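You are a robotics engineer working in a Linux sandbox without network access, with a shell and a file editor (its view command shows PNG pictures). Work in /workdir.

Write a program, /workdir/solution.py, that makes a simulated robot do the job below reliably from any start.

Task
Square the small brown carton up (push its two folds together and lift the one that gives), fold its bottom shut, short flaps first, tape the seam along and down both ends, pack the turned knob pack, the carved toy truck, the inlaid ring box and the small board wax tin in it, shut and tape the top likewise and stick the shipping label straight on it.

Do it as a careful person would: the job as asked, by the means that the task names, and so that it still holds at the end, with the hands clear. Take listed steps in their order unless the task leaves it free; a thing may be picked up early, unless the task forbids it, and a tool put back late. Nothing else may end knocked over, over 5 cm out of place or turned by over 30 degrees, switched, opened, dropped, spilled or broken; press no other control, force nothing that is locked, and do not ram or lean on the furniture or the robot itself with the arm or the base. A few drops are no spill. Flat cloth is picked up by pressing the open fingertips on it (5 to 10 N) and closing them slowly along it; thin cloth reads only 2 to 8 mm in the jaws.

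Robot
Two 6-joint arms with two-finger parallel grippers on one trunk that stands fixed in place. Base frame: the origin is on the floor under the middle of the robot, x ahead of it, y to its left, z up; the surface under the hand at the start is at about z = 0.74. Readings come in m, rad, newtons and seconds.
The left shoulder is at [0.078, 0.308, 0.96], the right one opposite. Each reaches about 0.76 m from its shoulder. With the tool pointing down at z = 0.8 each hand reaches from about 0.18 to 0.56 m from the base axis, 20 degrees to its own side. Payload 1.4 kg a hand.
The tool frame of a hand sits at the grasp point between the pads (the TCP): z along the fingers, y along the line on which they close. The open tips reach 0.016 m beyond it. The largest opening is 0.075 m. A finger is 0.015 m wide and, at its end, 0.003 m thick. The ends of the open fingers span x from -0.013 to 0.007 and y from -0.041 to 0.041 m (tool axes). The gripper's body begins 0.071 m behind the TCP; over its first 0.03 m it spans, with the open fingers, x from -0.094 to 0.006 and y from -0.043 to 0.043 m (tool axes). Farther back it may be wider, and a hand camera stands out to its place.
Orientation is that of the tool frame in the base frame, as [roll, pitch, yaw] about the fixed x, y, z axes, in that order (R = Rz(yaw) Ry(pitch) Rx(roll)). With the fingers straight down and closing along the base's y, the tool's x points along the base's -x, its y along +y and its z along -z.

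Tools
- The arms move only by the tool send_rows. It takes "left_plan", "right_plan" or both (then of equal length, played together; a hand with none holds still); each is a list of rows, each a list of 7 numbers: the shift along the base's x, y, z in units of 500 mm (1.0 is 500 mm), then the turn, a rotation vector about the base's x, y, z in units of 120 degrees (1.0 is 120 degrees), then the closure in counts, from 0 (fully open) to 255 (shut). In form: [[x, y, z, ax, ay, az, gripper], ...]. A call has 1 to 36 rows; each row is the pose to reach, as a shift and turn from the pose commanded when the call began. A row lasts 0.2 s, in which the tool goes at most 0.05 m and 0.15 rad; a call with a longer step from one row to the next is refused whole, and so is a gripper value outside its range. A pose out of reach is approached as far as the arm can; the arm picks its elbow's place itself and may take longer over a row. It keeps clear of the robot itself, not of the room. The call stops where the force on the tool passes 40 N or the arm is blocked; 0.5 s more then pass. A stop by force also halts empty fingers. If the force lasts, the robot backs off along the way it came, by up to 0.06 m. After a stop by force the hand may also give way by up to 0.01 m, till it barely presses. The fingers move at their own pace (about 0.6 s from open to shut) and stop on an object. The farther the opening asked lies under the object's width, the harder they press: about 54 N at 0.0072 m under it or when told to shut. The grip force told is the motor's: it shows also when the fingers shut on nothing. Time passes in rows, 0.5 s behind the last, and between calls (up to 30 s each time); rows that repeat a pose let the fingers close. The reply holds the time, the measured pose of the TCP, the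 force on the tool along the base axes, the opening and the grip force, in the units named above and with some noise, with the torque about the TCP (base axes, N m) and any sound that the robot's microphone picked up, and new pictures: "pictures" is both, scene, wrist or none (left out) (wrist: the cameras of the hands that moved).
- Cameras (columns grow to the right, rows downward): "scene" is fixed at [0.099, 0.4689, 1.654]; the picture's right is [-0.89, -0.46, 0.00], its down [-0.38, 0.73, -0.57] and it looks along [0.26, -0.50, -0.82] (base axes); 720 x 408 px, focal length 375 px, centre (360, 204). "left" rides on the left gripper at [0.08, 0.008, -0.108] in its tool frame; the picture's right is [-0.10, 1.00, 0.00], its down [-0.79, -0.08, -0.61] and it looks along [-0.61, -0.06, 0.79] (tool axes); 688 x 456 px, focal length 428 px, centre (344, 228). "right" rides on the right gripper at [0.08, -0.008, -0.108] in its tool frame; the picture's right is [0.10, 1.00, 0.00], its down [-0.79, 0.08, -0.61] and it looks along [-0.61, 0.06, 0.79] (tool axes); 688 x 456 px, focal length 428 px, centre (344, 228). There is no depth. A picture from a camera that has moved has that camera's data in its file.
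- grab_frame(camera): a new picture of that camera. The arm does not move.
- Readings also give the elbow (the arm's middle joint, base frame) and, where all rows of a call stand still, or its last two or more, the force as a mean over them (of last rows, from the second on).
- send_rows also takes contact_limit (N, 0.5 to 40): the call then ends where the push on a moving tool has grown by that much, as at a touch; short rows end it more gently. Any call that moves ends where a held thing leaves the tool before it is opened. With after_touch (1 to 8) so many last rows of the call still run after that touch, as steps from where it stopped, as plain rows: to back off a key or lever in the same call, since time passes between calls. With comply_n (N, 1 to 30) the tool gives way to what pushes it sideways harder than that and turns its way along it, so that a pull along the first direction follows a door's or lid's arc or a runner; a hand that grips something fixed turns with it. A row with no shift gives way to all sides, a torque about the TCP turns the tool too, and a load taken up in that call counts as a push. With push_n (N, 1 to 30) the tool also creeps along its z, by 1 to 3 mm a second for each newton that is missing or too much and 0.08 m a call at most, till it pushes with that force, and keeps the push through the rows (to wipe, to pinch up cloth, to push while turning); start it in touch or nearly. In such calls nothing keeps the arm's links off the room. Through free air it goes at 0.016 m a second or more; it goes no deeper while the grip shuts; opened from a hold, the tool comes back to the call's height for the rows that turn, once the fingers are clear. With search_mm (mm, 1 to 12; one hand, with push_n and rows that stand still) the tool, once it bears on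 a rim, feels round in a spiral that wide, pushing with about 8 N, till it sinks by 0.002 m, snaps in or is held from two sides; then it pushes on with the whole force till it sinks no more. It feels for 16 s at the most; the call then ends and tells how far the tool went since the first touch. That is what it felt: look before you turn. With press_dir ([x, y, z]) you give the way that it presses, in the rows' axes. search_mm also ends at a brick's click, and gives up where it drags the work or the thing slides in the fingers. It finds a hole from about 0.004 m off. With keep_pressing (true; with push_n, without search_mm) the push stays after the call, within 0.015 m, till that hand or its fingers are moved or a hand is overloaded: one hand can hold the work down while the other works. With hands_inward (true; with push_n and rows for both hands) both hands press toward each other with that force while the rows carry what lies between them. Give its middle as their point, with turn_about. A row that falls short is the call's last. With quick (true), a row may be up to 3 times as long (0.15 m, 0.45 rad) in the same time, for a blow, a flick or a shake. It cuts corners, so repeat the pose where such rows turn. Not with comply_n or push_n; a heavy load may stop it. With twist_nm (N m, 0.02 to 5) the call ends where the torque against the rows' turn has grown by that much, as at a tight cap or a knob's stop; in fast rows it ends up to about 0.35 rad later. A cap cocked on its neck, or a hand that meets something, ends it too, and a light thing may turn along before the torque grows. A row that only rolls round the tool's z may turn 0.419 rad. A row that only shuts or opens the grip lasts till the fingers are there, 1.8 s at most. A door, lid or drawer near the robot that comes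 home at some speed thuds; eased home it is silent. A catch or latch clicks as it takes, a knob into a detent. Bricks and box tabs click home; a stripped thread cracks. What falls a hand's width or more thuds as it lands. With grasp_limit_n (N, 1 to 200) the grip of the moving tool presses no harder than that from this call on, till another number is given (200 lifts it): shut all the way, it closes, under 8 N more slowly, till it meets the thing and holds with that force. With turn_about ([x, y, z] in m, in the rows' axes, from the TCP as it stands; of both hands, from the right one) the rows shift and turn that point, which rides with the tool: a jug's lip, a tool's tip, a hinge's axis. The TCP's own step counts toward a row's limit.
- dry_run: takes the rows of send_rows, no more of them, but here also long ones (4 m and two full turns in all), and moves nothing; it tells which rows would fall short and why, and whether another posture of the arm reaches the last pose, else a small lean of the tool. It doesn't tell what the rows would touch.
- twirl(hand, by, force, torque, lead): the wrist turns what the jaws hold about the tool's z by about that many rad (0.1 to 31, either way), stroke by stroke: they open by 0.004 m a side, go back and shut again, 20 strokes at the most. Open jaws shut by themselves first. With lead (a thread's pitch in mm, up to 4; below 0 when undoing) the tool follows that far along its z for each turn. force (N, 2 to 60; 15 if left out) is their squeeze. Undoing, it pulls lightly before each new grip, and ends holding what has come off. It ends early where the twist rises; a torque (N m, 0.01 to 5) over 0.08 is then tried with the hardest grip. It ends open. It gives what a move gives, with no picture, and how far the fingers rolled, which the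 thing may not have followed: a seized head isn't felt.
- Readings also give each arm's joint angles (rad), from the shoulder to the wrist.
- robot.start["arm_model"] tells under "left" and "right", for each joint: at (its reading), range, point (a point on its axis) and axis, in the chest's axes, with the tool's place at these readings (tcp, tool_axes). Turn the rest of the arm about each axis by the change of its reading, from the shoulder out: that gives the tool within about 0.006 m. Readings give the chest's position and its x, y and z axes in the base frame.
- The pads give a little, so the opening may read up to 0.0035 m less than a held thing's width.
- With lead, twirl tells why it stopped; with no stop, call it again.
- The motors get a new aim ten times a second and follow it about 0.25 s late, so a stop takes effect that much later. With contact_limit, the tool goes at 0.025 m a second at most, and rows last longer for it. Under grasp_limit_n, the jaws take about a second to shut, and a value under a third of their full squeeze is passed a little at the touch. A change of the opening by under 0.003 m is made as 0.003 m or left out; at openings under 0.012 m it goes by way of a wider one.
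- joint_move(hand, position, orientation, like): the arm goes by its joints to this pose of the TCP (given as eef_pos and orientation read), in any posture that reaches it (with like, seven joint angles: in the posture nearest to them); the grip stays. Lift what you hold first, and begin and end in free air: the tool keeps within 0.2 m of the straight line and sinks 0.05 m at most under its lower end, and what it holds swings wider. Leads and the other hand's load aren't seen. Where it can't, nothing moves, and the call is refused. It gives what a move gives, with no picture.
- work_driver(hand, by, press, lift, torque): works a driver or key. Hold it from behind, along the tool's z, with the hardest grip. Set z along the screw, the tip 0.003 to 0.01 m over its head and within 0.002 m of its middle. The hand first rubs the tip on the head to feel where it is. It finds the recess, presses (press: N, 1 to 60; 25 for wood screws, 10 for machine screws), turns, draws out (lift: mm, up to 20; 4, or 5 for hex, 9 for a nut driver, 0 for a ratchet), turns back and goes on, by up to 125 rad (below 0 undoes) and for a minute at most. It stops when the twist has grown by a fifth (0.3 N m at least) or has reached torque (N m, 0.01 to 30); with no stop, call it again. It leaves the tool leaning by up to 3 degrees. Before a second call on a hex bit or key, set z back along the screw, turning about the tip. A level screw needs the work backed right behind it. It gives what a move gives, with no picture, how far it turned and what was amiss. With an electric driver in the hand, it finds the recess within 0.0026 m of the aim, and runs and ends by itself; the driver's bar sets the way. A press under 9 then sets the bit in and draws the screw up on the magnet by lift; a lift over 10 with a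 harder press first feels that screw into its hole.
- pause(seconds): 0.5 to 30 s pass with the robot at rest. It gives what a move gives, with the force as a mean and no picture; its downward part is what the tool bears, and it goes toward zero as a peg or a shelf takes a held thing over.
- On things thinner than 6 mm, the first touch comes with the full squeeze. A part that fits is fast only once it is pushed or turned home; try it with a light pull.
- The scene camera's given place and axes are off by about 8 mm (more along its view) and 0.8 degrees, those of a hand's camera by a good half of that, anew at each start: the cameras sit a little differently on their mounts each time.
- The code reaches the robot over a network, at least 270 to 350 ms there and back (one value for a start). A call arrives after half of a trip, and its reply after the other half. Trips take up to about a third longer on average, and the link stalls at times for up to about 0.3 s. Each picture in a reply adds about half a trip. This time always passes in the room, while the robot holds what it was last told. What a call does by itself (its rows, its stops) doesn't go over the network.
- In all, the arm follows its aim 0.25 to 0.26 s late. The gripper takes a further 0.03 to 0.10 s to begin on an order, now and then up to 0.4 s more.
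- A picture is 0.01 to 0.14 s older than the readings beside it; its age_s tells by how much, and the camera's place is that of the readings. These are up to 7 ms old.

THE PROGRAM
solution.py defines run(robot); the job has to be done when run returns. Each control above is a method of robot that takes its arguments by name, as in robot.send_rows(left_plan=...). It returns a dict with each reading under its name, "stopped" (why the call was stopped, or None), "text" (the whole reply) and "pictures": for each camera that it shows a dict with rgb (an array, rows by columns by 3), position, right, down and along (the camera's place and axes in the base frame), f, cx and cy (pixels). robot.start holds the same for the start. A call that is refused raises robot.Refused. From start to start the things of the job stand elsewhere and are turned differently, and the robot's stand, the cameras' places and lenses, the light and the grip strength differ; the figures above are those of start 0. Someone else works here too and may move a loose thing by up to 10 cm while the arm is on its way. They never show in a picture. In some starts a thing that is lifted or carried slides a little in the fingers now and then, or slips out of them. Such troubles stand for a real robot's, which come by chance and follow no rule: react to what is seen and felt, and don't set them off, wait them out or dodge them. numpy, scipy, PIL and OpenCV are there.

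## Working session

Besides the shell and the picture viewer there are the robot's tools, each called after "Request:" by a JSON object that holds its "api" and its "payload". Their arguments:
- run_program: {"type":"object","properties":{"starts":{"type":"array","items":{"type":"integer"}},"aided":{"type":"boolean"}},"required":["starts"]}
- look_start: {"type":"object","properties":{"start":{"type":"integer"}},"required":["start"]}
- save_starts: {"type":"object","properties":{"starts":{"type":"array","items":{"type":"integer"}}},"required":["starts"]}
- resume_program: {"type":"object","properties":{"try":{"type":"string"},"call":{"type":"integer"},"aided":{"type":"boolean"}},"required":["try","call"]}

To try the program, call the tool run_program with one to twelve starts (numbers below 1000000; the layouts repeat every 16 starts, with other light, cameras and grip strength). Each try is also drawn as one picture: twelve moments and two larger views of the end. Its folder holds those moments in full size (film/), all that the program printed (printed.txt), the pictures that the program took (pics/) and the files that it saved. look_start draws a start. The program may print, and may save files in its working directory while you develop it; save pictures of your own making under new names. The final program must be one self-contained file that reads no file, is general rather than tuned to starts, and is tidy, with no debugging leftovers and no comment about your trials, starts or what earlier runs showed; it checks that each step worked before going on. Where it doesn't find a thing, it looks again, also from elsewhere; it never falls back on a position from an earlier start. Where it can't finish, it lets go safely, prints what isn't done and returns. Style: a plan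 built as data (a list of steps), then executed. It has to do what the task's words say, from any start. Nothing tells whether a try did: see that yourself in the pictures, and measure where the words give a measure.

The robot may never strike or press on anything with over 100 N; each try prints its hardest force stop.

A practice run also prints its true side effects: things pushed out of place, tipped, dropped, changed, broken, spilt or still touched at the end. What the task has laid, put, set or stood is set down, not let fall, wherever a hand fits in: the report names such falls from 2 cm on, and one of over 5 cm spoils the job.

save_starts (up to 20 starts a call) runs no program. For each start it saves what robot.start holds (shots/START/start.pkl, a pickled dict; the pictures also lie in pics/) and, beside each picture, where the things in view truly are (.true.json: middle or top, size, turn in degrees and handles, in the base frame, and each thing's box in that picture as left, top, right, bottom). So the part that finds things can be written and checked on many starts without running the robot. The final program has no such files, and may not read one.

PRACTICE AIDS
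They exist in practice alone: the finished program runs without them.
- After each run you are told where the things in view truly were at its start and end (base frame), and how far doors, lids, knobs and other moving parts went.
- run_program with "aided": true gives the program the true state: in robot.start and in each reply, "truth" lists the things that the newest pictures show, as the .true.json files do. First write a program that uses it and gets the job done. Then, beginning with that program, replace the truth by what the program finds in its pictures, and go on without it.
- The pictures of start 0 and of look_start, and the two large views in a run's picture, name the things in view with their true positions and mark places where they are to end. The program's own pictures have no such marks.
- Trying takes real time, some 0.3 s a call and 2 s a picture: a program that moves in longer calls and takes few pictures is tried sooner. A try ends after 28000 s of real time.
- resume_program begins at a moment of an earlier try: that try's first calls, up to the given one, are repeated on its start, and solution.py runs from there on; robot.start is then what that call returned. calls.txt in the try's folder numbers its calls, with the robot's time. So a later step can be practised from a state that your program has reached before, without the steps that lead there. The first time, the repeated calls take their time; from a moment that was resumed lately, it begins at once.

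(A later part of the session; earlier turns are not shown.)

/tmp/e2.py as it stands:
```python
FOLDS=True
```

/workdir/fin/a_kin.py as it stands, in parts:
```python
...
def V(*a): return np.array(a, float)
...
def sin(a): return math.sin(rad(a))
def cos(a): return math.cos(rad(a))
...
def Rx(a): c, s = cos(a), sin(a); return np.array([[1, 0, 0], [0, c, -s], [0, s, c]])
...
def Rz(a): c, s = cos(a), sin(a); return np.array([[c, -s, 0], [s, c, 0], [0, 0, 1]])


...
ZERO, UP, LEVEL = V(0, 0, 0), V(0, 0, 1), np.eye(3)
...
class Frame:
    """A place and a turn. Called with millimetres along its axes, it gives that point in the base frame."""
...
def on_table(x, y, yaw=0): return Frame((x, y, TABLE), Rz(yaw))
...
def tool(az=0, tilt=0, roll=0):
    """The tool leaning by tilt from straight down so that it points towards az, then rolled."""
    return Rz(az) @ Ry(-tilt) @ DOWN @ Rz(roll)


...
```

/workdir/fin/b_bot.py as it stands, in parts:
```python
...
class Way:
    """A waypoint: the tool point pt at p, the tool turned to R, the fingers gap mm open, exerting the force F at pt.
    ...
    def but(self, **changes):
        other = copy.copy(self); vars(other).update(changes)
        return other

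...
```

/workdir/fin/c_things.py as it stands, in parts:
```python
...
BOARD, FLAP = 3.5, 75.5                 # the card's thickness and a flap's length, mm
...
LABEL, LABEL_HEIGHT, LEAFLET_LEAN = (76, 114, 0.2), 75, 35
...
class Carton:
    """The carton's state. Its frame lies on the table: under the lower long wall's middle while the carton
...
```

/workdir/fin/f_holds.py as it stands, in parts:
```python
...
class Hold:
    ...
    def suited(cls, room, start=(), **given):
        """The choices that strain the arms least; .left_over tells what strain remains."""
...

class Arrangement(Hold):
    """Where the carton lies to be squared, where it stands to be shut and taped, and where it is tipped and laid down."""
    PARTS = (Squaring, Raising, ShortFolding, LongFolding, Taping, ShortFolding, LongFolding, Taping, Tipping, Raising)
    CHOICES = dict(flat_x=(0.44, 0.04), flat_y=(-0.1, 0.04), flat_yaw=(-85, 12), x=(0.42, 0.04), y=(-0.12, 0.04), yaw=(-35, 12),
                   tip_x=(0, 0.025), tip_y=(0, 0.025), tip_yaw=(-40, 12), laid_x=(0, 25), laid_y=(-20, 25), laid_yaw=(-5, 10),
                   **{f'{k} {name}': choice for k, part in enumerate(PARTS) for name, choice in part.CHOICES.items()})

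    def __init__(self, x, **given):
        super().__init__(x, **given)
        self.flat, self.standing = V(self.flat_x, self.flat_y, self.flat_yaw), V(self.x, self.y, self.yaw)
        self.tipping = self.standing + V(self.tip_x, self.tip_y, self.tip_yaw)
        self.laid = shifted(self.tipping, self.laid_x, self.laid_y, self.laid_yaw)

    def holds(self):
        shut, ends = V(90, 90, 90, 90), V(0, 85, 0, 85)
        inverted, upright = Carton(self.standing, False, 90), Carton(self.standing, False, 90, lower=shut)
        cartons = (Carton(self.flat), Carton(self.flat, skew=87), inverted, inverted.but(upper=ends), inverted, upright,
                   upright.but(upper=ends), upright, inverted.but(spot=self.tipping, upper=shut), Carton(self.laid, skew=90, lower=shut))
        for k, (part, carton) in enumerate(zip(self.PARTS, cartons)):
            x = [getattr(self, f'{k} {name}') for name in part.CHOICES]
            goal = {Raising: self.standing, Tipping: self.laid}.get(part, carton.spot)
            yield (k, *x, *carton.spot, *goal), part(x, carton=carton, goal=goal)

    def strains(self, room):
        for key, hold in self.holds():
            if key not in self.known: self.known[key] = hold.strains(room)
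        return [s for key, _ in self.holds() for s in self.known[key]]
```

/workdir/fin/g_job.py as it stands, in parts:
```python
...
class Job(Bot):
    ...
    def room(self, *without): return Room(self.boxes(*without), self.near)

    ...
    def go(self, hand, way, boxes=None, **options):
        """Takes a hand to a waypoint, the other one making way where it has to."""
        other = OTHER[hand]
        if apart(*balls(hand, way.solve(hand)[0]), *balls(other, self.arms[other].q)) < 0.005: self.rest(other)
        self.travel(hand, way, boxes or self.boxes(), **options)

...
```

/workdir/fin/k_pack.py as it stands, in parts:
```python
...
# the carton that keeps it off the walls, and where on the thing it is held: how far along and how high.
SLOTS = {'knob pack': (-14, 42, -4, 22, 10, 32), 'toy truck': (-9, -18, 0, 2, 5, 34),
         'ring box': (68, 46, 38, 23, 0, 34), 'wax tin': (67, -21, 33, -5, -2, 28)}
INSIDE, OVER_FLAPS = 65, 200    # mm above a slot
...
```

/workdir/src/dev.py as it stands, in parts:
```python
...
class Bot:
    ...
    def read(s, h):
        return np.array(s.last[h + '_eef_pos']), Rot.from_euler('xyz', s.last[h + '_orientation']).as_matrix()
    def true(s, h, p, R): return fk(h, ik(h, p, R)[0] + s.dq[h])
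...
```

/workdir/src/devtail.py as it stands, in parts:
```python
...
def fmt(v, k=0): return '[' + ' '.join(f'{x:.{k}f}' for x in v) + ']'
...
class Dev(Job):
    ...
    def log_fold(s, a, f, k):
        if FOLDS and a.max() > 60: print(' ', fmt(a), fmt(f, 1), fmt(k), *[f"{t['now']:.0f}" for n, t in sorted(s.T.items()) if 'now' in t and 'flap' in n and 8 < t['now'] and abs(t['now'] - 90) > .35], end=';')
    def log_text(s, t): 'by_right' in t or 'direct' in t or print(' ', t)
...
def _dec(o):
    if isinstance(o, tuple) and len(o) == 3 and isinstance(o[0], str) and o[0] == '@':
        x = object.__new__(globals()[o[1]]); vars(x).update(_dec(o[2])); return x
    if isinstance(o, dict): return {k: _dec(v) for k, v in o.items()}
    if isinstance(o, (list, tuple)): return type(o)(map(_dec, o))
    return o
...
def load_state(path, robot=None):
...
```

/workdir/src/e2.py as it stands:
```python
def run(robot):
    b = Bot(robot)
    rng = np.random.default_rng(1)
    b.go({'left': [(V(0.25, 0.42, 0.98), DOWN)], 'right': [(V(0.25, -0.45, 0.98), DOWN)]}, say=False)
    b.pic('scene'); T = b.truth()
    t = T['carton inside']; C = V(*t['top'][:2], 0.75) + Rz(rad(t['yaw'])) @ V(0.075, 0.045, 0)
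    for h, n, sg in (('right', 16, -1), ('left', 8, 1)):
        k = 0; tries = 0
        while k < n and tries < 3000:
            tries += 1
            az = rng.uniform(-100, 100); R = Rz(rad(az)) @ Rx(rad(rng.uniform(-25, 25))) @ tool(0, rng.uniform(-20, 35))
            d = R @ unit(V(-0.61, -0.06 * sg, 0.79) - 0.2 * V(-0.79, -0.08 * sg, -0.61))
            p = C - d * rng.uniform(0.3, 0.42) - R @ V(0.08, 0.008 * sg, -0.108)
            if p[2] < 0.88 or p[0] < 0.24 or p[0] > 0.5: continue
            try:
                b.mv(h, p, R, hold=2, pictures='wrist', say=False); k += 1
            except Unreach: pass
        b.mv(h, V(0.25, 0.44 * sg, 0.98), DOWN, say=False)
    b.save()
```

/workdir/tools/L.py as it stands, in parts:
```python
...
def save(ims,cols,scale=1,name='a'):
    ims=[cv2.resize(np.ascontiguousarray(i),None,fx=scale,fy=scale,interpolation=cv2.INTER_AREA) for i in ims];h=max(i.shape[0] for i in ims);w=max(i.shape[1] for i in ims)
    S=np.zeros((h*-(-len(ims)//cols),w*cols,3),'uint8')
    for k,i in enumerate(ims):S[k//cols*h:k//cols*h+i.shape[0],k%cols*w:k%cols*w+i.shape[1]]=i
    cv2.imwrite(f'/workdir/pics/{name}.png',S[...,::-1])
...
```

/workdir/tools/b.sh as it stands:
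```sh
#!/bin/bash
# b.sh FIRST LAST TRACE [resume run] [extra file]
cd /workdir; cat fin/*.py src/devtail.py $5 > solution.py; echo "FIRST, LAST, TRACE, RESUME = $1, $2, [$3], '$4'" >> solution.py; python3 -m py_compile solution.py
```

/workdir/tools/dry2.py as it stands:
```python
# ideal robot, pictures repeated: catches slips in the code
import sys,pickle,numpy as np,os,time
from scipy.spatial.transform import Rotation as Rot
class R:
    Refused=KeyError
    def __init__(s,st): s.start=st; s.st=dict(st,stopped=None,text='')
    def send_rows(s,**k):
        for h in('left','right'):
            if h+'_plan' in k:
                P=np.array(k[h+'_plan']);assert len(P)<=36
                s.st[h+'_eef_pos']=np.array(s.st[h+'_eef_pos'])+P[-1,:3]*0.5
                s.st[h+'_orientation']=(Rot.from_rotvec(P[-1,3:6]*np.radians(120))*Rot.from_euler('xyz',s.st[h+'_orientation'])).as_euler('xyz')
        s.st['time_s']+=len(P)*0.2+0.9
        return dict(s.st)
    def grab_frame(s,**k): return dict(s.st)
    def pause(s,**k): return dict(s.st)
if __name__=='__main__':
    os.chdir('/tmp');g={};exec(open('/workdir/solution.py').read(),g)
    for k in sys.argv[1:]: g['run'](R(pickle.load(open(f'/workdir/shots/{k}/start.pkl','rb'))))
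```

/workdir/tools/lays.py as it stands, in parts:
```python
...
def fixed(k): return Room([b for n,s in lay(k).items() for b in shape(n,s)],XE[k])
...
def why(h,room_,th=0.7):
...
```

View /workdir/runs/091_start0/film.png

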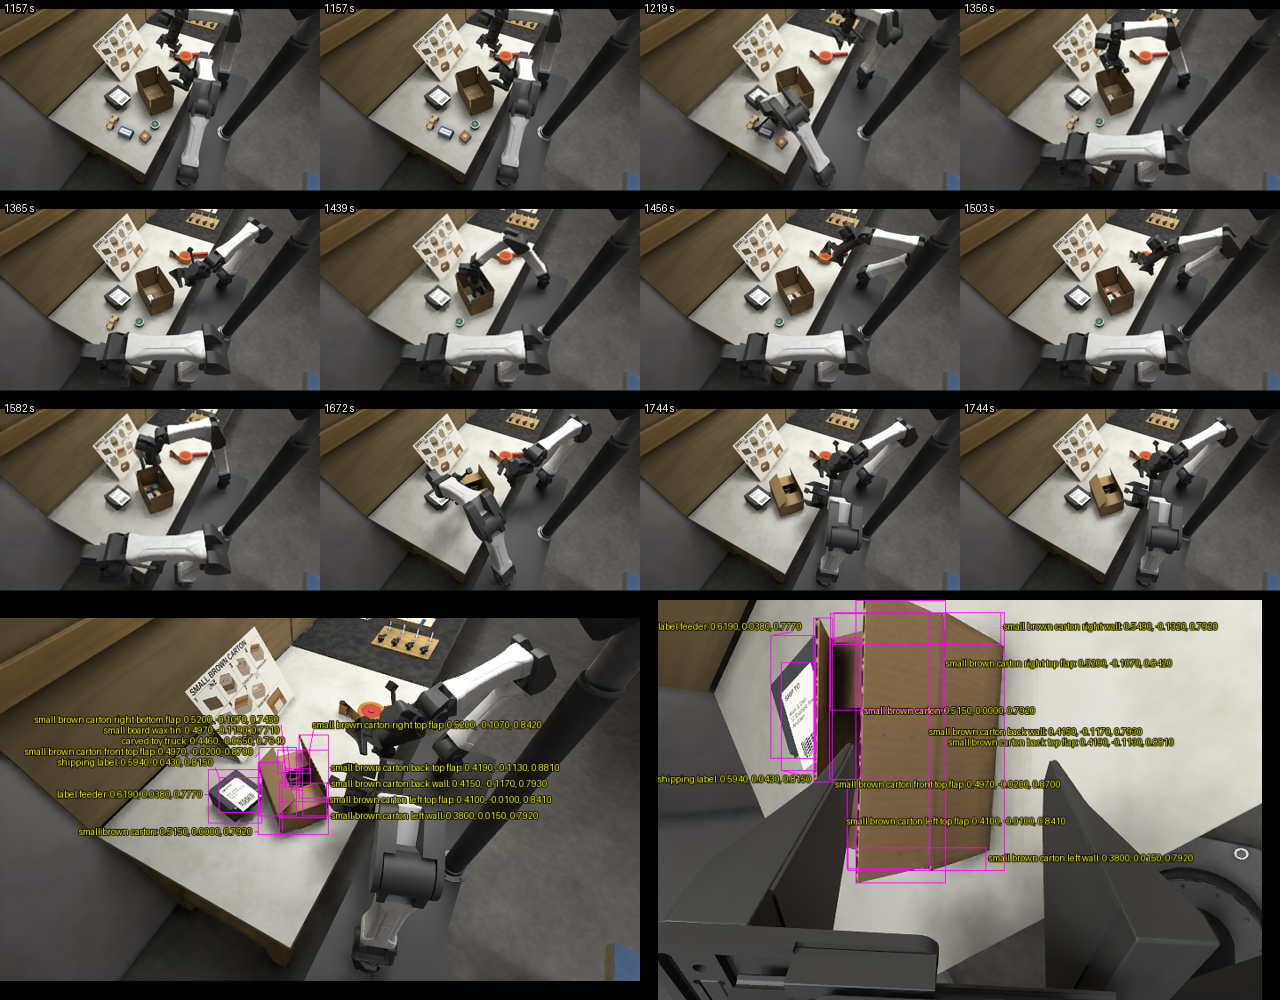

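```bash
cd /workdir && ls runs/091_start0 runs/091_start0/pics | tr '\n' ' ' | cut -c1-2500; sed -n '745,782p' runs/091_start0/calls.txt | cut -c1-170; cat tools/L.py
```

```text
runs/091_start0: calls.txt film film.png pics printed.txt s14.pkl s15.pkl s16.pkl s17.pkl s18.pkl s19.pkl solution.py  runs/091_start0/pics: 582_scene.json 582_scene.png 585_left.json 585_left.png 601_left.json 601_left.png 617_left.json 617_left.png 630_right.json 630_right.png 638_right.json 638_right.png 642_left.json 642_left.png 656_right.json 656_right.png 676_right.json 676_right.png 678_right.json 678_right.png 679_scene.json 679_scene.png 682_left.json 682_left.png 697_right.json 697_right.png 717_right.json 717_right.png 719_right.json 719_right.png 720_scene.json 720_scene.png 722_right.json 722_right.png 738_right.json 738_right.png 740_right.json 740_right.png 741_scene.json 741_scene.png 743_right.json 743_right.png 777_right.json 777_right.png 779_right.json 779_right.png 780_scene.json 780_scene.png 809_left.json 809_left.png 812_left.json 812_left.png 814_right.json 814_right.png 816_right.json 816_right.png 817_scene.json 817_scene.png 839_left.json 839_left.png 842_left.json 842_left.png 844_right.json 844_right.png 847_right.json 847_right.png 848_scene.json 848_scene.png 
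745 1664.5 s send_rows
746 1664.8 s grab_frame
747 1670.7 s send_rows
748 1671.0 s grab_frame
749 1671.5 s grab_frame
750 1674.5 s send_rows
751 1681.8 s send_rows
752 1683.0 s send_rows
753 1684.2 s send_rows
754 1685.9 s send_rows
755 1687.7 s send_rows
756 1689.4 s send_rows
757 1690.7 s send_rows
758 1691.7 s send_rows
759 1692.8 s send_rows
760 1693.8 s send_rows
761 1694.9 s send_rows
762 1696.0 s send_rows
763 1697.0 s send_rows
764 1698.1 s send_rows
765 1699.3 s send_rows
766 1701.8 s send_rows
767 1709.7 s pause
768 1711.5 s send_rows
769 1713.2 s send_rows
770 1715.0 s send_rows
771 1715.3 s grab_frame
772 1723.8 s send_rows
773 1728.2 s send_rows
774 1728.5 s grab_frame
775 1730.8 s send_rows
776 1731.1 s grab_frame
777 1739.5 s send_rows
778 1742.7 s send_rows
779 1743.0 s grab_frame
780 1743.6 s grab_frame
import glob,sys,os
sys.path.insert(0,'/workdir/tools')
exec(''.join(open(f).read() for f in sorted(glob.glob('/workdir/fin/*.py'))+['/workdir/src/devtail.py']))
def save(ims,cols,scale=1,name='a'):
    ims=[cv2.resize(np.ascontiguousarray(i),None,fx=scale,fy=scale,interpolation=cv2.INTER_AREA) for i in ims];h=max(i.shape[0] for i in ims);w=max(i.shape[1] for i in ims)
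    S=np.zeros((h*-(-len(ims)//cols),w*cols,3),'uint8')
    for k,i in enumerate(ims):S[k//cols*h:k//cols*h+i.shape[0],k%cols*w:k%cols*w+i.shape[1]]=i
    cv2.imwrite(f'/workdir/pics/{name}.png',S[...,::-1])
def drawn(v,boxes,im=None,col=(255,0,255)):
    im=v.rgb.copy() if im is None else im;m,n=outline(v,boxes,0.004)
    if len(m):
        for u in v.px(on_edges(corners(boxes),m)):
            x,y=np.round(u).astype(int)
            if 0<=y<im.shape[0] and 0<=x<im.shape[1]:im[y,x]=col
    return im
def views_of(run,job,first=0,last=1e9):
    """Views rebuilt from a run's pictures (the other arm is taken to be at rest)."""
    import json,types
    out=[];ref={}
    for f in sorted(glob.glob(f'/workdir/runs/{run}/pics/*.png'),key=lambda f:int(os.path.basename(f).split('_')[0])):
        if not first<=int(os.path.basename(f).split('_')[0])<=last: continue
        j=json.load(open(f[:-4]+'.json'));cam=f[:-4].split('_')[-1];j['rgb']=cv2.imread(f)[...,::-1].copy()
        arms={h:types.SimpleNamespace(q_read=REST[h].solve(h)[0],gap=75) for h in HANDS};v=View(cam,j,arms)
        if cam in HANDS:
            R=v.R@camera_axes(cam).T;v.arms[cam]=(ik(cam,v.p-R@CAMERA_AT[cam],R)[0],0.075)
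        out.append(job.eyes.refresh(v))
    return out
```

```bash
cd /workdir && sed -i 's/if FOLDS and a.max() > 60:/if FOLDS:/' src/devtail.py && tools/b.sh 18 18 "18" 091_start0 /tmp/e2.py
```

```text
(no output)
```

Request:
{"api": "resume_program", "payload": {"try": "091_start0", "call": 749, "aided": true}}

```text
start 0: the program ran to its end; ended at 1703 s after 25 calls; force stops 0; side effects: none; picture: runs/092_start0/film.png
truly, at the start (base frame, m): small brown carton middle [0.506, -0.221, 0.742], turned -89.0 degrees; turned knob pack middle [0.447, 0.208, 0.758], turned -175.0 degrees; small brown carton inside top [0.461, -0.222, 0.818], turned -89.0 degrees; carved toy truck middle [0.492, 0.017, 0.759], turned 97.0 degrees; inlaid ring box middle [0.363, -0.055, 0.759], turned -13.0 degrees; small board wax tin middle [0.323, 0.085, 0.755], turned -37.0 degrees; shipping label middle [0.594, 0.043, 0.815], turned -102.0 degrees; small brown carton left bottom flap middle [0.42, -0.188, 0.748], turned to 0.0 degrees (shut 90.0, open 0.0); small brown carton front bottom flap middle [0.417, -0.223, 0.742], turned to 0.0 degrees (shut 90.0, open 0.0); small brown carton left wall middle [0.505, -0.186, 0.748], turned to 2.0 degrees (shut 90.0, open 0.0); small brown carton back bottom flap middle [0.42, -0.373, 0.751], turned to 0.0 degrees (shut 90.0, open 0.0); small brown carton back wall middle [0.509, -0.371, 0.751], turned to 178.0 degrees (shut 90.0, open 0.0); small brown carton left top flap middle [0.59, -0.184, 0.748], turned to 0.0 degrees (shut 90.0, open 0.0); small brown carton front top flap middle [0.595, -0.219, 0.742], turned to 0.0 degrees (shut 90.0, open 0.0); small brown carton back top flap middle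 [0.598, -0.369, 0.751], turned to 0.0 degrees (shut 90.0, open 0.0); label feeder middle [0.619, 0.038, 0.777], turned -102.0 degrees
truly, at the end (base frame, m): small brown carton middle [0.503, -0.065, 0.792], turned -31.0 degrees; carved toy truck middle [0.358, 0.117, 0.759], turned 137.0 degrees; inlaid ring box middle [0.336, 0.216, 0.759], turned -12.0 degrees; small board wax tin middle [0.427, 0.117, 0.755], turned -96.0 degrees; shipping label middle [0.594, 0.043, 0.815], turned -102.0 degrees; small brown carton left top flap middle [0.368, -0.075, 0.877], turned to 1.4 degrees (shut 90.0, open 0.0); small brown carton back top flap middle [0.439, -0.173, 0.869], turned to 47.1 degrees (shut 90.0, open 0.0); small brown carton left wall middle [0.368, -0.075, 0.792], turned to 89.9 degrees (shut 90.0, open 0.0); small brown carton front top flap middle [0.49, -0.088, 0.871], turned to 43.7 degrees (shut 90.0, open 0.0); small brown carton back wall middle [0.425, -0.198, 0.792], turned to 90.1 degrees (shut 90.0, open 0.0); small brown carton right top flap middle [0.56, -0.188, 0.877], turned to -0.0 degrees (shut 90.0, open 0.0); small brown carton back bottom flap middle [0.444, -0.165, 0.742], turned to 90.0 degrees (shut 90.0, open 0.0); small brown carton right wall middle [0.56, -0.188, 0.792], turned to 89.9 degrees (shut 90.0, open 0.0); small brown carton right bottom flap middle [0.527, -0.169, 0.745], turned to 89.8 degrees (shut 90.0, open 0.0); label feeder middle [0.619, 0.038, 0.777], turned -102.0 degrees; red tape gun middle [0.363, -0.561, 0.769], turned 34.0 degrees
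truly, parts that move: small brown carton left bottom flap turns from 90 (shut) to 0 (open) degrees: 0 at the start, 0 to 89.9 on the way, 89.8 at the end; small brown carton front bottom flap turns from 90 (shut) to 0 (open) degrees: 0 at the start, 0 to 90.3 on the way, 90.1 at the end; small brown carton left wall turns from 90 (shut) to 0 (open) degrees: 2 at the start, 2 to 89.9 on the way, 89.9 at the end; small brown carton back bottom flap turns from 90 (shut) to 0 (open) degrees: 0 at the start, 0 to 90.1 on the way, 90 at the end; small brown carton back wall turns from 90 (shut) to 0 (open) degrees: 178 at the start, 90.1 to 178 on the way, 90.1 at the end; small brown carton left top flap turns from 90 (shut) to 0 (open) degrees: 0 at the start, -1.9 to 7.8 on the way, 1.4 at the end; small brown carton front top flap turns from 90 (shut) to 0 (open) degrees: 0 at the start, -5.3 to 76.2 on the way, 43.7 at the end; small brown carton back top flap turns from 90 (shut) to 0 (open) degrees: 0 at the start, 0 to 81.8 on the way, 47.1 at the end
  LongFolding -0 52 35 17 -76 38 0 -45 | 0.0
  #751 NOTE None ['right hand out of reach, approached as far as the arm can: row 17 (row 17: joint 4 at its end (1 is at the shoulder); sh']
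#753 l[-2 103 193] F[-5 1 1] r[1 -106 196] F[1 9 -7] ft=-5 lt=2 lW=90 c[519 -58 792]-37/90
#754 l[-1 103 195] F[-5 1 1] r[-1 -104 196] F[1 9 -8] 
#755 l[-7 85 156] F[-4 1 1] r[-1 -91 161] F[1 6 -5] ft=-4 lt=2 lW=90 c[505 -64 792]-31/90
  [-5 -10] [-0.3 3.3] [8 2];#756 l[-8 59 163] F[-5 -3 1] r[0 -72 165] F[1 12 -7] bt=15 ft=15 lt=2 lW=90 c[503 -65 792]-31/90
  [21 9] [0.4 3.3] [-1 -0] 15 15;#757 l[-7 38 149] F[-5 -3 -1] r[0 -53 165] F[0 12 -7] bt=29 ft=37 lt=2 lW=90 c[503 -65 792]-31/90
  [45 25] [0.3 1.8] [-2 -5] 29 37;#758 l[-6 25 136] F[-5 -1 -3] r[-1 -37 153] F[0 9 -8] bt=44 ft=53 lt=2 lW=90 c[503 -65 792]-31/90
  [62 43] [0.4 1.5] [-5 -4] 44 53;#759 l[-5 22 127] F[-4 0 -4] r[-1 -28 137] F[0 6 -11] bt=60 ft=64 lt=2 lW=90 c[503 -65 792]-31/90
  [72 61] [0.6 1.7] [-6 -3] 60 64;#760 l[-4 18 118] F[-4 2 -5] r[-1 -28 114] F[-0 3 -11] bt=80 ft=75 lW=90 c[503 -65 792]-31/90
  [81 83] [0.8 2.0] [-7 3] 80 75;#762 l[-7 37 148] F[-3 2 0] r[-1 -50 150] F[0 6 -6] bt=47 ft=44 lW=90 c[503 -65 792]-31/90
#763 l[-7 38 207] F[-4 2 0] r[0 -50 212] F[0 7 -6] 
  see #774 [471 -127 -29] 0.66 n5 sk90 [50 84 50 84] err[2 7 2]2
18 long #774 t0 cpu3 bt=47 ft=44 lW=90 c[503 -65 792]-31/90
```

```bash
cd /workdir && cat > /tmp/v1.py <<'E'
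exec(open('/workdir/tools/L.py').read())
job=load_state('runs/085_start0/s13.pkl')
ims=[]
at=on_table(0.594,0.043,-102)
import json
c=[]
for f in glob.glob('runs/0[6-9]*_start0/pics/*_left.json')+glob.glob('runs/0[6-9]*_start0/pics/*_right.json'):
    j=json.load(open(f)); p=V(*j['position']); R=np.array([j['right'],j['down'],j['along']]).T
    v=(at(0,-30,70)-p)@R
    if v[2]<0.1: continue
    uv=v[:2]/v[2]*j['f']+V(j['cx'],j['cy'])
    if 110<uv[0]<580 and 80<uv[1]<260: c.append(((p-at(0,-30,70))[2]/norm(v),norm(v),f,uv))
c.sort(key=lambda t:t[0]+t[1]); seen=[]
for e,d,f,uv in c:
    if any(abs(e-a)<0.02 and abs(d-b)<0.02 for a,b in seen): continue
    seen.append((e,d)); im=cv2.imread(f[:-5]+'.png')[...,::-1]; x,y=uv.astype(int)
    ims.append(im[y-80:y+80,x-110:x+110]); print(f,round(e,2),round(d,2))
    if len(ims)==6: break
save(ims,3,1.8)
E
python3 /tmp/v1.py; grep -h -A12 '"shipping label"' shots/0/pics/*scene*.true.json 2>/dev/null | tr -d ' \n' | cut -c1-900; ls shots | head -3
```

```text
runs/064_start0/pics/053_left.json 0.26 0.2
runs/088_start0/pics/698_left.json 0.15 0.35
runs/089_start0/pics/745_right.json 0.37 0.51
runs/064_start0/pics/030_left.json 0.6 0.36
runs/089_start0/pics/786_right.json 0.44 0.54
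runs/064_start0/pics/208_right.json 0.43 0.56
{"time_s":0.0,"things":[{"name":"smallbrowncarton","centre":[0.506,-0.221,0.742],"size":[0.22,0.101,0.004],"yaw":-89.0,"tilt":0,"foot_top_z":[0.74,0.743]},{"name":"turnedknobpack","centre":[0.447,0.208,0.758],"size":[0.08,0.048,0.036],"yaw":-175.0,"tilt":0,"foot_top_z":[0.74,0.776],"box":[264,262,302,281]},{"name":"smallbrowncartoninside","top":[0.461,-0.222,0.818],"size":[0.208,0.138],"yaw":-89.0},{"name":"carvedtoytruck","centre":[0.492,0.017,0.759],"size":[0.092,0.044,0.038],"yaw":97.0,"tilt":0,"foot_top_z":[0.74,0.778],"box":[296,202,321,232]},{"name":"inlaidringbox","centre":[0.363,-0.055,0.759],"size":[0.052,0.052,0.038],"yaw":-13.0,"tilt":0,"foot_top_z":[0.74,0.778],"box":[347,201,373,229]},{"name":"smallboardwaxtin","centre":[0.323,0.085,0.755],"size":[0.056,0.056,0.03],"yaw":-37.0,"tilt":0,"foot_top_z":[0.74,0.77],"box":[338,249,359,272]},{"name":"shippinglabel","centre":[0.594,
0
1
10
```

View /workdir/pics/a.png

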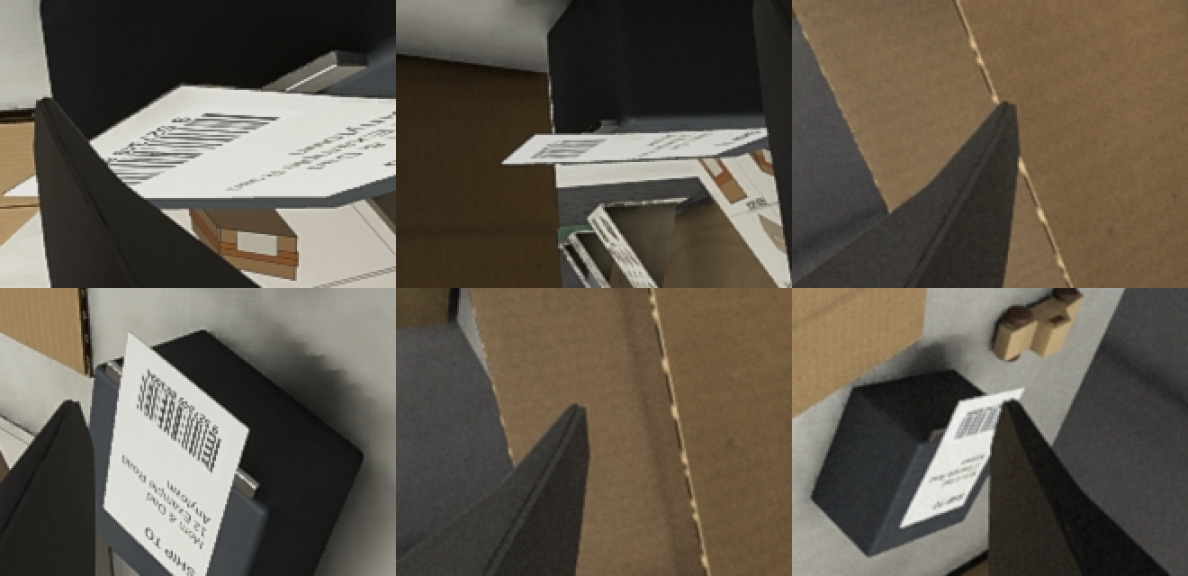

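```bash
cd /workdir && python3 - <<'E'
import json,glob
for s in (0,4):
  for f in glob.glob(f'shots/{s}/pics/*scene*.true.json'):
    j=json.load(open(f))
    for t in j['things']:
        if 'label' in t['name']: print(t)
    print([k for k in j if k!='things'])
E
cat /tmp/t1.py | head -40; cat tools/dr.py; cat tools/lays.py
```

```text
{'name': 'shipping label', 'centre': [0.594, 0.043, 0.815], 'size': [0.076, 0.114, 0.0], 'yaw': -102.0, 'tilt': 0, 'foot_top_z': [0.814, 0.816], 'box': [246, 179, 294, 218]}
{'name': 'label feeder', 'centre': [0.619, 0.038, 0.777], 'size': [0.12, 0.118, 0.075], 'yaw': -102.0, 'tilt': 0, 'foot_top_z': [0.74, 0.815], 'box': [234, 170, 294, 230]}
['time_s']
{'name': 'shipping label', 'centre': [0.706, -0.079, 0.815], 'size': [0.076, 0.114, 0.0], 'yaw': -91.0, 'tilt': 0, 'foot_top_z': [0.814, 0.816], 'box': [250, 166, 306, 214]}
['time_s']
# offline: arrangement + clearing + drag on the true layouts with an ideal robot
exec(open('/workdir/tools/lays.py').read())
import dry2,pickle
NAMES={'knob pack':'turned knob pack','toy truck':'carved toy truck','ring box':'inlaid ring box','wax tin':'small board wax tin'}
def ideal(k):
    job=Dev(dry2.R(pickle.load(open(f'/workdir/shots/{k}/start.pkl','rb'))));T=things(k)
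    job.spots={**lay(k),**{n:V(*T[m]['centre'][:2],T[m]['yaw']) for n,m in NAMES.items()}}
    job.spots['gun']=job.gun_home=V(*GUNS.get(k,(max(.45,XE[k]+.2),-.58,0)));job.near=XE[k];job.sides=(-.76,SIDES[k]);job.carton=Carton(FLAT[k]);job.rest()
    job.see_carton=lambda *a,**k:None;job.eyes.look=lambda c:None
    g=globals();g['locate']=lambda name,*a:(job.spots[name],);T0=Arm.take;Arm.take=lambda s,r:(T0(s,r),setattr(s,'gap',25))[0]
    return job
GUNS={3:(.354,-.567,-21),4:(.605,-.655,-15),9:(.48,-.505,4),10:(.459,-.375,2),12:(.429,-.498,14)}
if __name__=='__main__':
  for k in map(int,sys.argv[1].split(',')):
    print('==',k);job=ideal(k);t=time.time()
    try:
        f=f'/tmp/lay{k}.pkl'
        if os.path.exists(f): job.layout=_dec(pickle.load(open(f,'rb')))
        else: arrange(job);pickle.dump(_enc(job.layout),open(f,'wb'))
        make_room(job);drag(job);job.carton=Carton(job.layout.flat);globals()["pin_lower_layer"]=lambda *a:True;square(job);job.left.gap=2;T0=Arm.take;Arm.take=lambda s,r:(T0(s,r),setattr(s,"gap",2.6))[0];stand_up(job);Arm.take=T0
    except Trouble as e: print('TROUBLE',e)
    print('  cpu',round(time.time()-t),'t',round(job.reply['time_s']))
# dry run of steps FIRST..LAST from a saved state, with an ideal robot
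exec(open('/workdir/tools/L.py').read());import dry2
job=load_state(f'/workdir/runs/{sys.argv[1]}/s{sys.argv[2]}.pkl');st=dict(time_s=0)
for h,a in job.arms.items(): st.update({h+'_eef_pos':a.sent[0],h+'_orientation':Rotation.from_matrix(a.sent[1]).as_euler('xyz'),h+'_finger_gap':0.0026})
job.robot=dry2.R(st);job.reply=st;job.see_carton=lambda *a,**k:None;job.eyes.look=lambda c:None;job.spot_of=lambda name,*a:job.spots[name];T1=Arm.take;Arm.take=lambda s,r:(T1(s,r),setattr(s,'gap',25))[0];job.settle=lambda *a,**k:None
if not hasattr(job.layout,'choices'): job.layout.choices=None
if len(sys.argv)>4: exec(open(sys.argv[4]).read())
for k,(what,step,*args) in enumerate(PLAN):
    if int(sys.argv[2])<=k<=int(sys.argv[3]): step(job,*args);print(k,what,round(job.reply['time_s']))
exec(open('/workdir/tools/L.py').read())
from truth import *
LEAF=[(.71,-.305,0),(.617,-.252,4),(.71,-.255,0),(.569,-.323,3),(.83,-.29,0),(.66,-.265,0),(.71,-.265,-5),(.75,-.17,0),(.745,-.35,0),(.70,-.16,0),(.713,-.125,0),(.68,-.33,0),(.644,-.284,4),(.65,-.185,0),(.60,-.17,0),(.725,-.22,0)]
SIDES=[.35,.33,.43,.344,.296,.37,.4,.45,.35,.45,.49,.28,.444,.35,.4,.44]
FLAT=[(.506,-.221,-89),(.382,-.209,-96),(.523,-.255,-116),(.302,-.241,-66),(.551,-.217,-120),(.365,-.21,-100),(.414,-.129,-28),(.423,-.136,-75),(.494,-.114,-99),(.464,-.133,-95),(.448,-.163,2),(.33,-.221,-87),(.362,-.193,-1),(.418,-.194,-73),(.316,-.078,-58),(.437,-.09,-100)]
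def lay(k):
    T=things(k);t=T.get('shipping label');f=T.get('label feeder')
    lab=V(*t['centre'][:2],t['yaw']) if t else shifted(V(*f['centre'][:2],f['yaw']),0,-26)
    return dict(feeder=lab,leaflet=V(*LEAF[k]))
def fixed(k): return Room([b for n,s in lay(k).items() for b in shape(n,s)],XE[k])
def show(h): return ' '.join(f'{n}={getattr(h,n):.{0 if abs(c[1])>1 else 2}f}' for n,c in h.CHOICES.items())+f' | {h.left_over:.1f}'
def why(h,room_,th=0.7):
    S=Room.strain;log={}
    def st(self,ways,work=(),mm=7):
        r=S(self,ways,work,mm);K=['lim','give','self','behind','table','fixed','work','arm'];names=[h_[0]+':'+k for h_ in ways for k in K]+['apart']
        for n,v in zip(names,r):
            if v>th: log[n]=max(log.get(n,0),v)
        return [0*v for v in r]
    Room.strain=st;r=max(h.strains(room_));Room.strain=S
    if r>th: log['other']=r
    return ' '.join(f'{n}={v:.1f}' for n,v in log.items())
def each(h,room):
    S=Room.strain;K=['lim','give','self','behind','table','fixed','work','arm'];n=[0]
    def st(self,ways,work=(),mm=7):
        r=S(self,ways,work,mm);names=[h_[0]+':'+k for h_ in ways for k in K]+['apart']
        print(n[0],' '.join(f'{a}={v:.1f}' for a,v in zip(names,r) if v>0.3), *[fmt(np.degrees(w.solve(h_)[0])) for h_,w in ways.items()]);n[0]+=1
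        return r
    Room.strain=st;h.strains(room);Room.strain=S
```

```bash
cd /workdir && python3 - <<'E'
p='fin/k_pack.py'; s=open(p).read()
s=s.replace("'toy truck': (-9, -18, 0, 2, 5, 34)","'toy truck': (-13, -20, 0, 2, 5, 34)").replace("'wax tin': (67, -21, 33, -5, -2, 28)","'wax tin': (67, -26, 33, -7, -2, 28)")
open(p,'w').write(s)
p='fin/f_holds.py'; s=open(p).read()
s=s.replace('''class Arrangement(Hold):''','''class Labelling(Hold):
    """The left hand pinches the jutting end of the label at the spot feeder, peels it off and lays it along the carton's seam.
    The right fingertip keeps it there while the left fingers let go."""
    CHOICES = dict(x=(0, 6), az=(0, 14), dip=(15, 4), lay_dip=(33, 3), dab_az=(90, 25), dab_tilt=(10, 8), dab_roll=(0, 40))
    HALF = LABEL[1] / 2

    def pinch(self, at, back, up, dip, gap=0):
        """The fingers on the end of a label, which is back mm behind the frame at and up mm above it."""
        return Way(at(self.x, -back, up), at.R @ Rx(-dip) @ tool(90 + self.az, 90, self.roll), gap, pt=ZERO)

    def peel(self, share, gap=0):
        back, up, dip = (np.interp(share, (0, 0.5, 1), marks) for marks in ((self.HALF, 50, 60), (4, 35, 85), (self.dip, 28, 28)))
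        return self.pinch(on_table(*self.feeder), back, LABEL_HEIGHT + up, dip, gap)

    def lay(self, angle, gap=0):
        """The label's far end lies in its place, and the held one is raised about it by this angle."""
        at = self.carton.frame
        far = Frame(at(self.HALF, 0, self.carton.rim + BOARD), at.R @ Rz(-90))
        return self.pinch(far, (LABEL[1] - 2) * cos(angle), LABEL[1] * sin(angle), self.lay_dip, gap)

    def dab(self, x, y, up=0, force=0):
        at = self.carton.frame
        return Way(at(x, y, self.carton.rim + BOARD + up), at.R @ tool(self.dab_az, self.dab_tilt, self.dab_roll), 0, -UP * force)

    def strains(self, room):
        boxes, strain = self.carton.but(upper=[90] * 4).boxes(), []
        for way in (self.peel(0, 30).back(40), self.peel(0, 30), self.peel(1)):
            strain += room.strain({'left': way}, boxes, 12)
        for ways in ({'left': self.lay(45)}, {'left': self.lay(7), 'right': self.dab(10, 0, 0, 6)}, {'left': self.lay(7, 8).back(35), 'right': self.dab(35, 0, 20)},
                     {'right': self.dab(-50, 28, 0, 6)}, {'right': self.dab(50, 28, 0, 6)}):
            strain += room.strain(ways, boxes, 2)
        return strain


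class Arrangement(Hold):''')
open(p,'w').write(s)
E
cat > /tmp/l1.py <<'E'
exec(open('/workdir/tools/lays.py').read())
for k in range(16):
    L=_dec(pickle.load(open(f'/tmp/lay{k}.pkl','rb'))); c=Carton(L.standing,False,90,[90]*4,[90]*4)
    for roll in (90,-90):
        h=Labelling.suited(fixed(k),carton=c,feeder=lay(k)['feeder'],roll=roll)
        print(k,roll,fmt(h.choices),f'{h.left_over:.1f}',why(h,fixed(k)),end=' || ')
    print()
E
python3 /tmp/l1.py
```

```text
0 90 [14 -38 18 33 83 8 39] 1.1 apart=1.1 || 0 -90 [0 -2 15 34 95 12 9] 7.7 l:work=4.0 apart=7.7 || 
1 90 [-4 -33 19 34 87 9 -18] 11.4 l:work=11.4 apart=5.7 || 1 -90 [-10 -40 25 35 65 12 93] 4.3 l:lim=4.3 l:self=1.6 l:fixed=1.2 l:work=1.3 || 
2 90 [2 4 16 34 100 13 3] 6.1 apart=6.1 || 2 -90 [2 4 16 34 98 13 10] 7.5 apart=7.5 || 
3 90 [1 5 18 34 100 13 2] 15.4 l:work=15.4 l:arm=1.1 apart=6.1 || 3 -90 [4 -11 18 34 117 17 -44] 7.2 l:work=2.4 l:lim=3.0 apart=7.2 || 
4 90 [-3 -49 44 33 73 8 46] 1.9 l:work=0.8 apart=1.9 || 4 -90 [-1 -9 25 34 97 10 -14] 6.2 l:work=4.0 apart=6.2 || 
5 90 [-7 -3 18 34 98 13 10] 8.6 l:work=8.6 apart=6.1 || 5 -90 [1 7 18 34 104 13 -10] 5.9 l:lim=2.1 l:work=2.9 apart=5.9 || 
6 90 [1 2 16 34 100 13 3] 6.0 l:lim=0.9 l:work=1.6 apart=6.0 || 6 -90 [1 7 18 34 103 13 -10] 5.8 l:lim=2.5 apart=5.8 || 
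7 90 [1 -11 22 33 99 -1 46] 3.8 l:work=3.1 l:arm=0.9 apart=3.8 r:lim=2.5 || 7 -90 [4 -17 19 33 108 13 -34] 6.6 l:work=0.8 l:lim=2.2 apart=6.6 || 
8 90 [0 -21 15 33 78 5 30] 4.4 apart=4.4 || 8 -90 [2 2 18 34 103 13 -9] 5.9 l:work=4.6 apart=5.9 || 
9 90 [2 5 17 34 100 13 3] 6.1 l:lim=1.4 apart=6.1 || 9 -90 [2 4 16 34 98 12 10] 7.6 l:lim=1.5 apart=7.6 || 
10 90 [2 4 16 34 100 13 3] 6.1 apart=6.1 || 10 -90 [2 4 16 34 98 13 10] 7.5 apart=7.5 || 
11 90 [2 5 20 34 100 13 2] 15.4 l:work=15.4 l:arm=5.2 apart=6.0 || 11 -90 [1 -39 27 36 60 9 88] 2.0 l:lim=1.4 l:fixed=0.9 l:work=2.0 apart=1.3 || 
12 90 [2 14 20 34 98 13 2] 6.1 l:lim=1.0 apart=6.1 || 12 -90 [-1 -18 18 33 104 12 -34] 6.6 l:work=0.8 apart=6.6 || 
13 90 [5 -2 24 34 106 12 1] 14.4 l:lim=1.9 l:work=14.4 l:arm=2.3 apart=5.8 || 13 -90 [-7 13 15 34 103 13 -8] 26.5 l:lim=26.5 l:work=13.6 l:arm=11.3 apart=6.6 || 
14 90 [2 15 18 34 99 13 2] 6.1 apart=6.1 || 14 -90 [1 -3 24 34 109 18 9] 6.1 l:lim=1.3 apart=6.1 || 
15 90 [2 4 16 34 100 13 3] 6.1 apart=6.1 || 15 -90 [2 4 16 34 98 13 10] 7.5 l:lim=1.3 apart=7.5 || 
```

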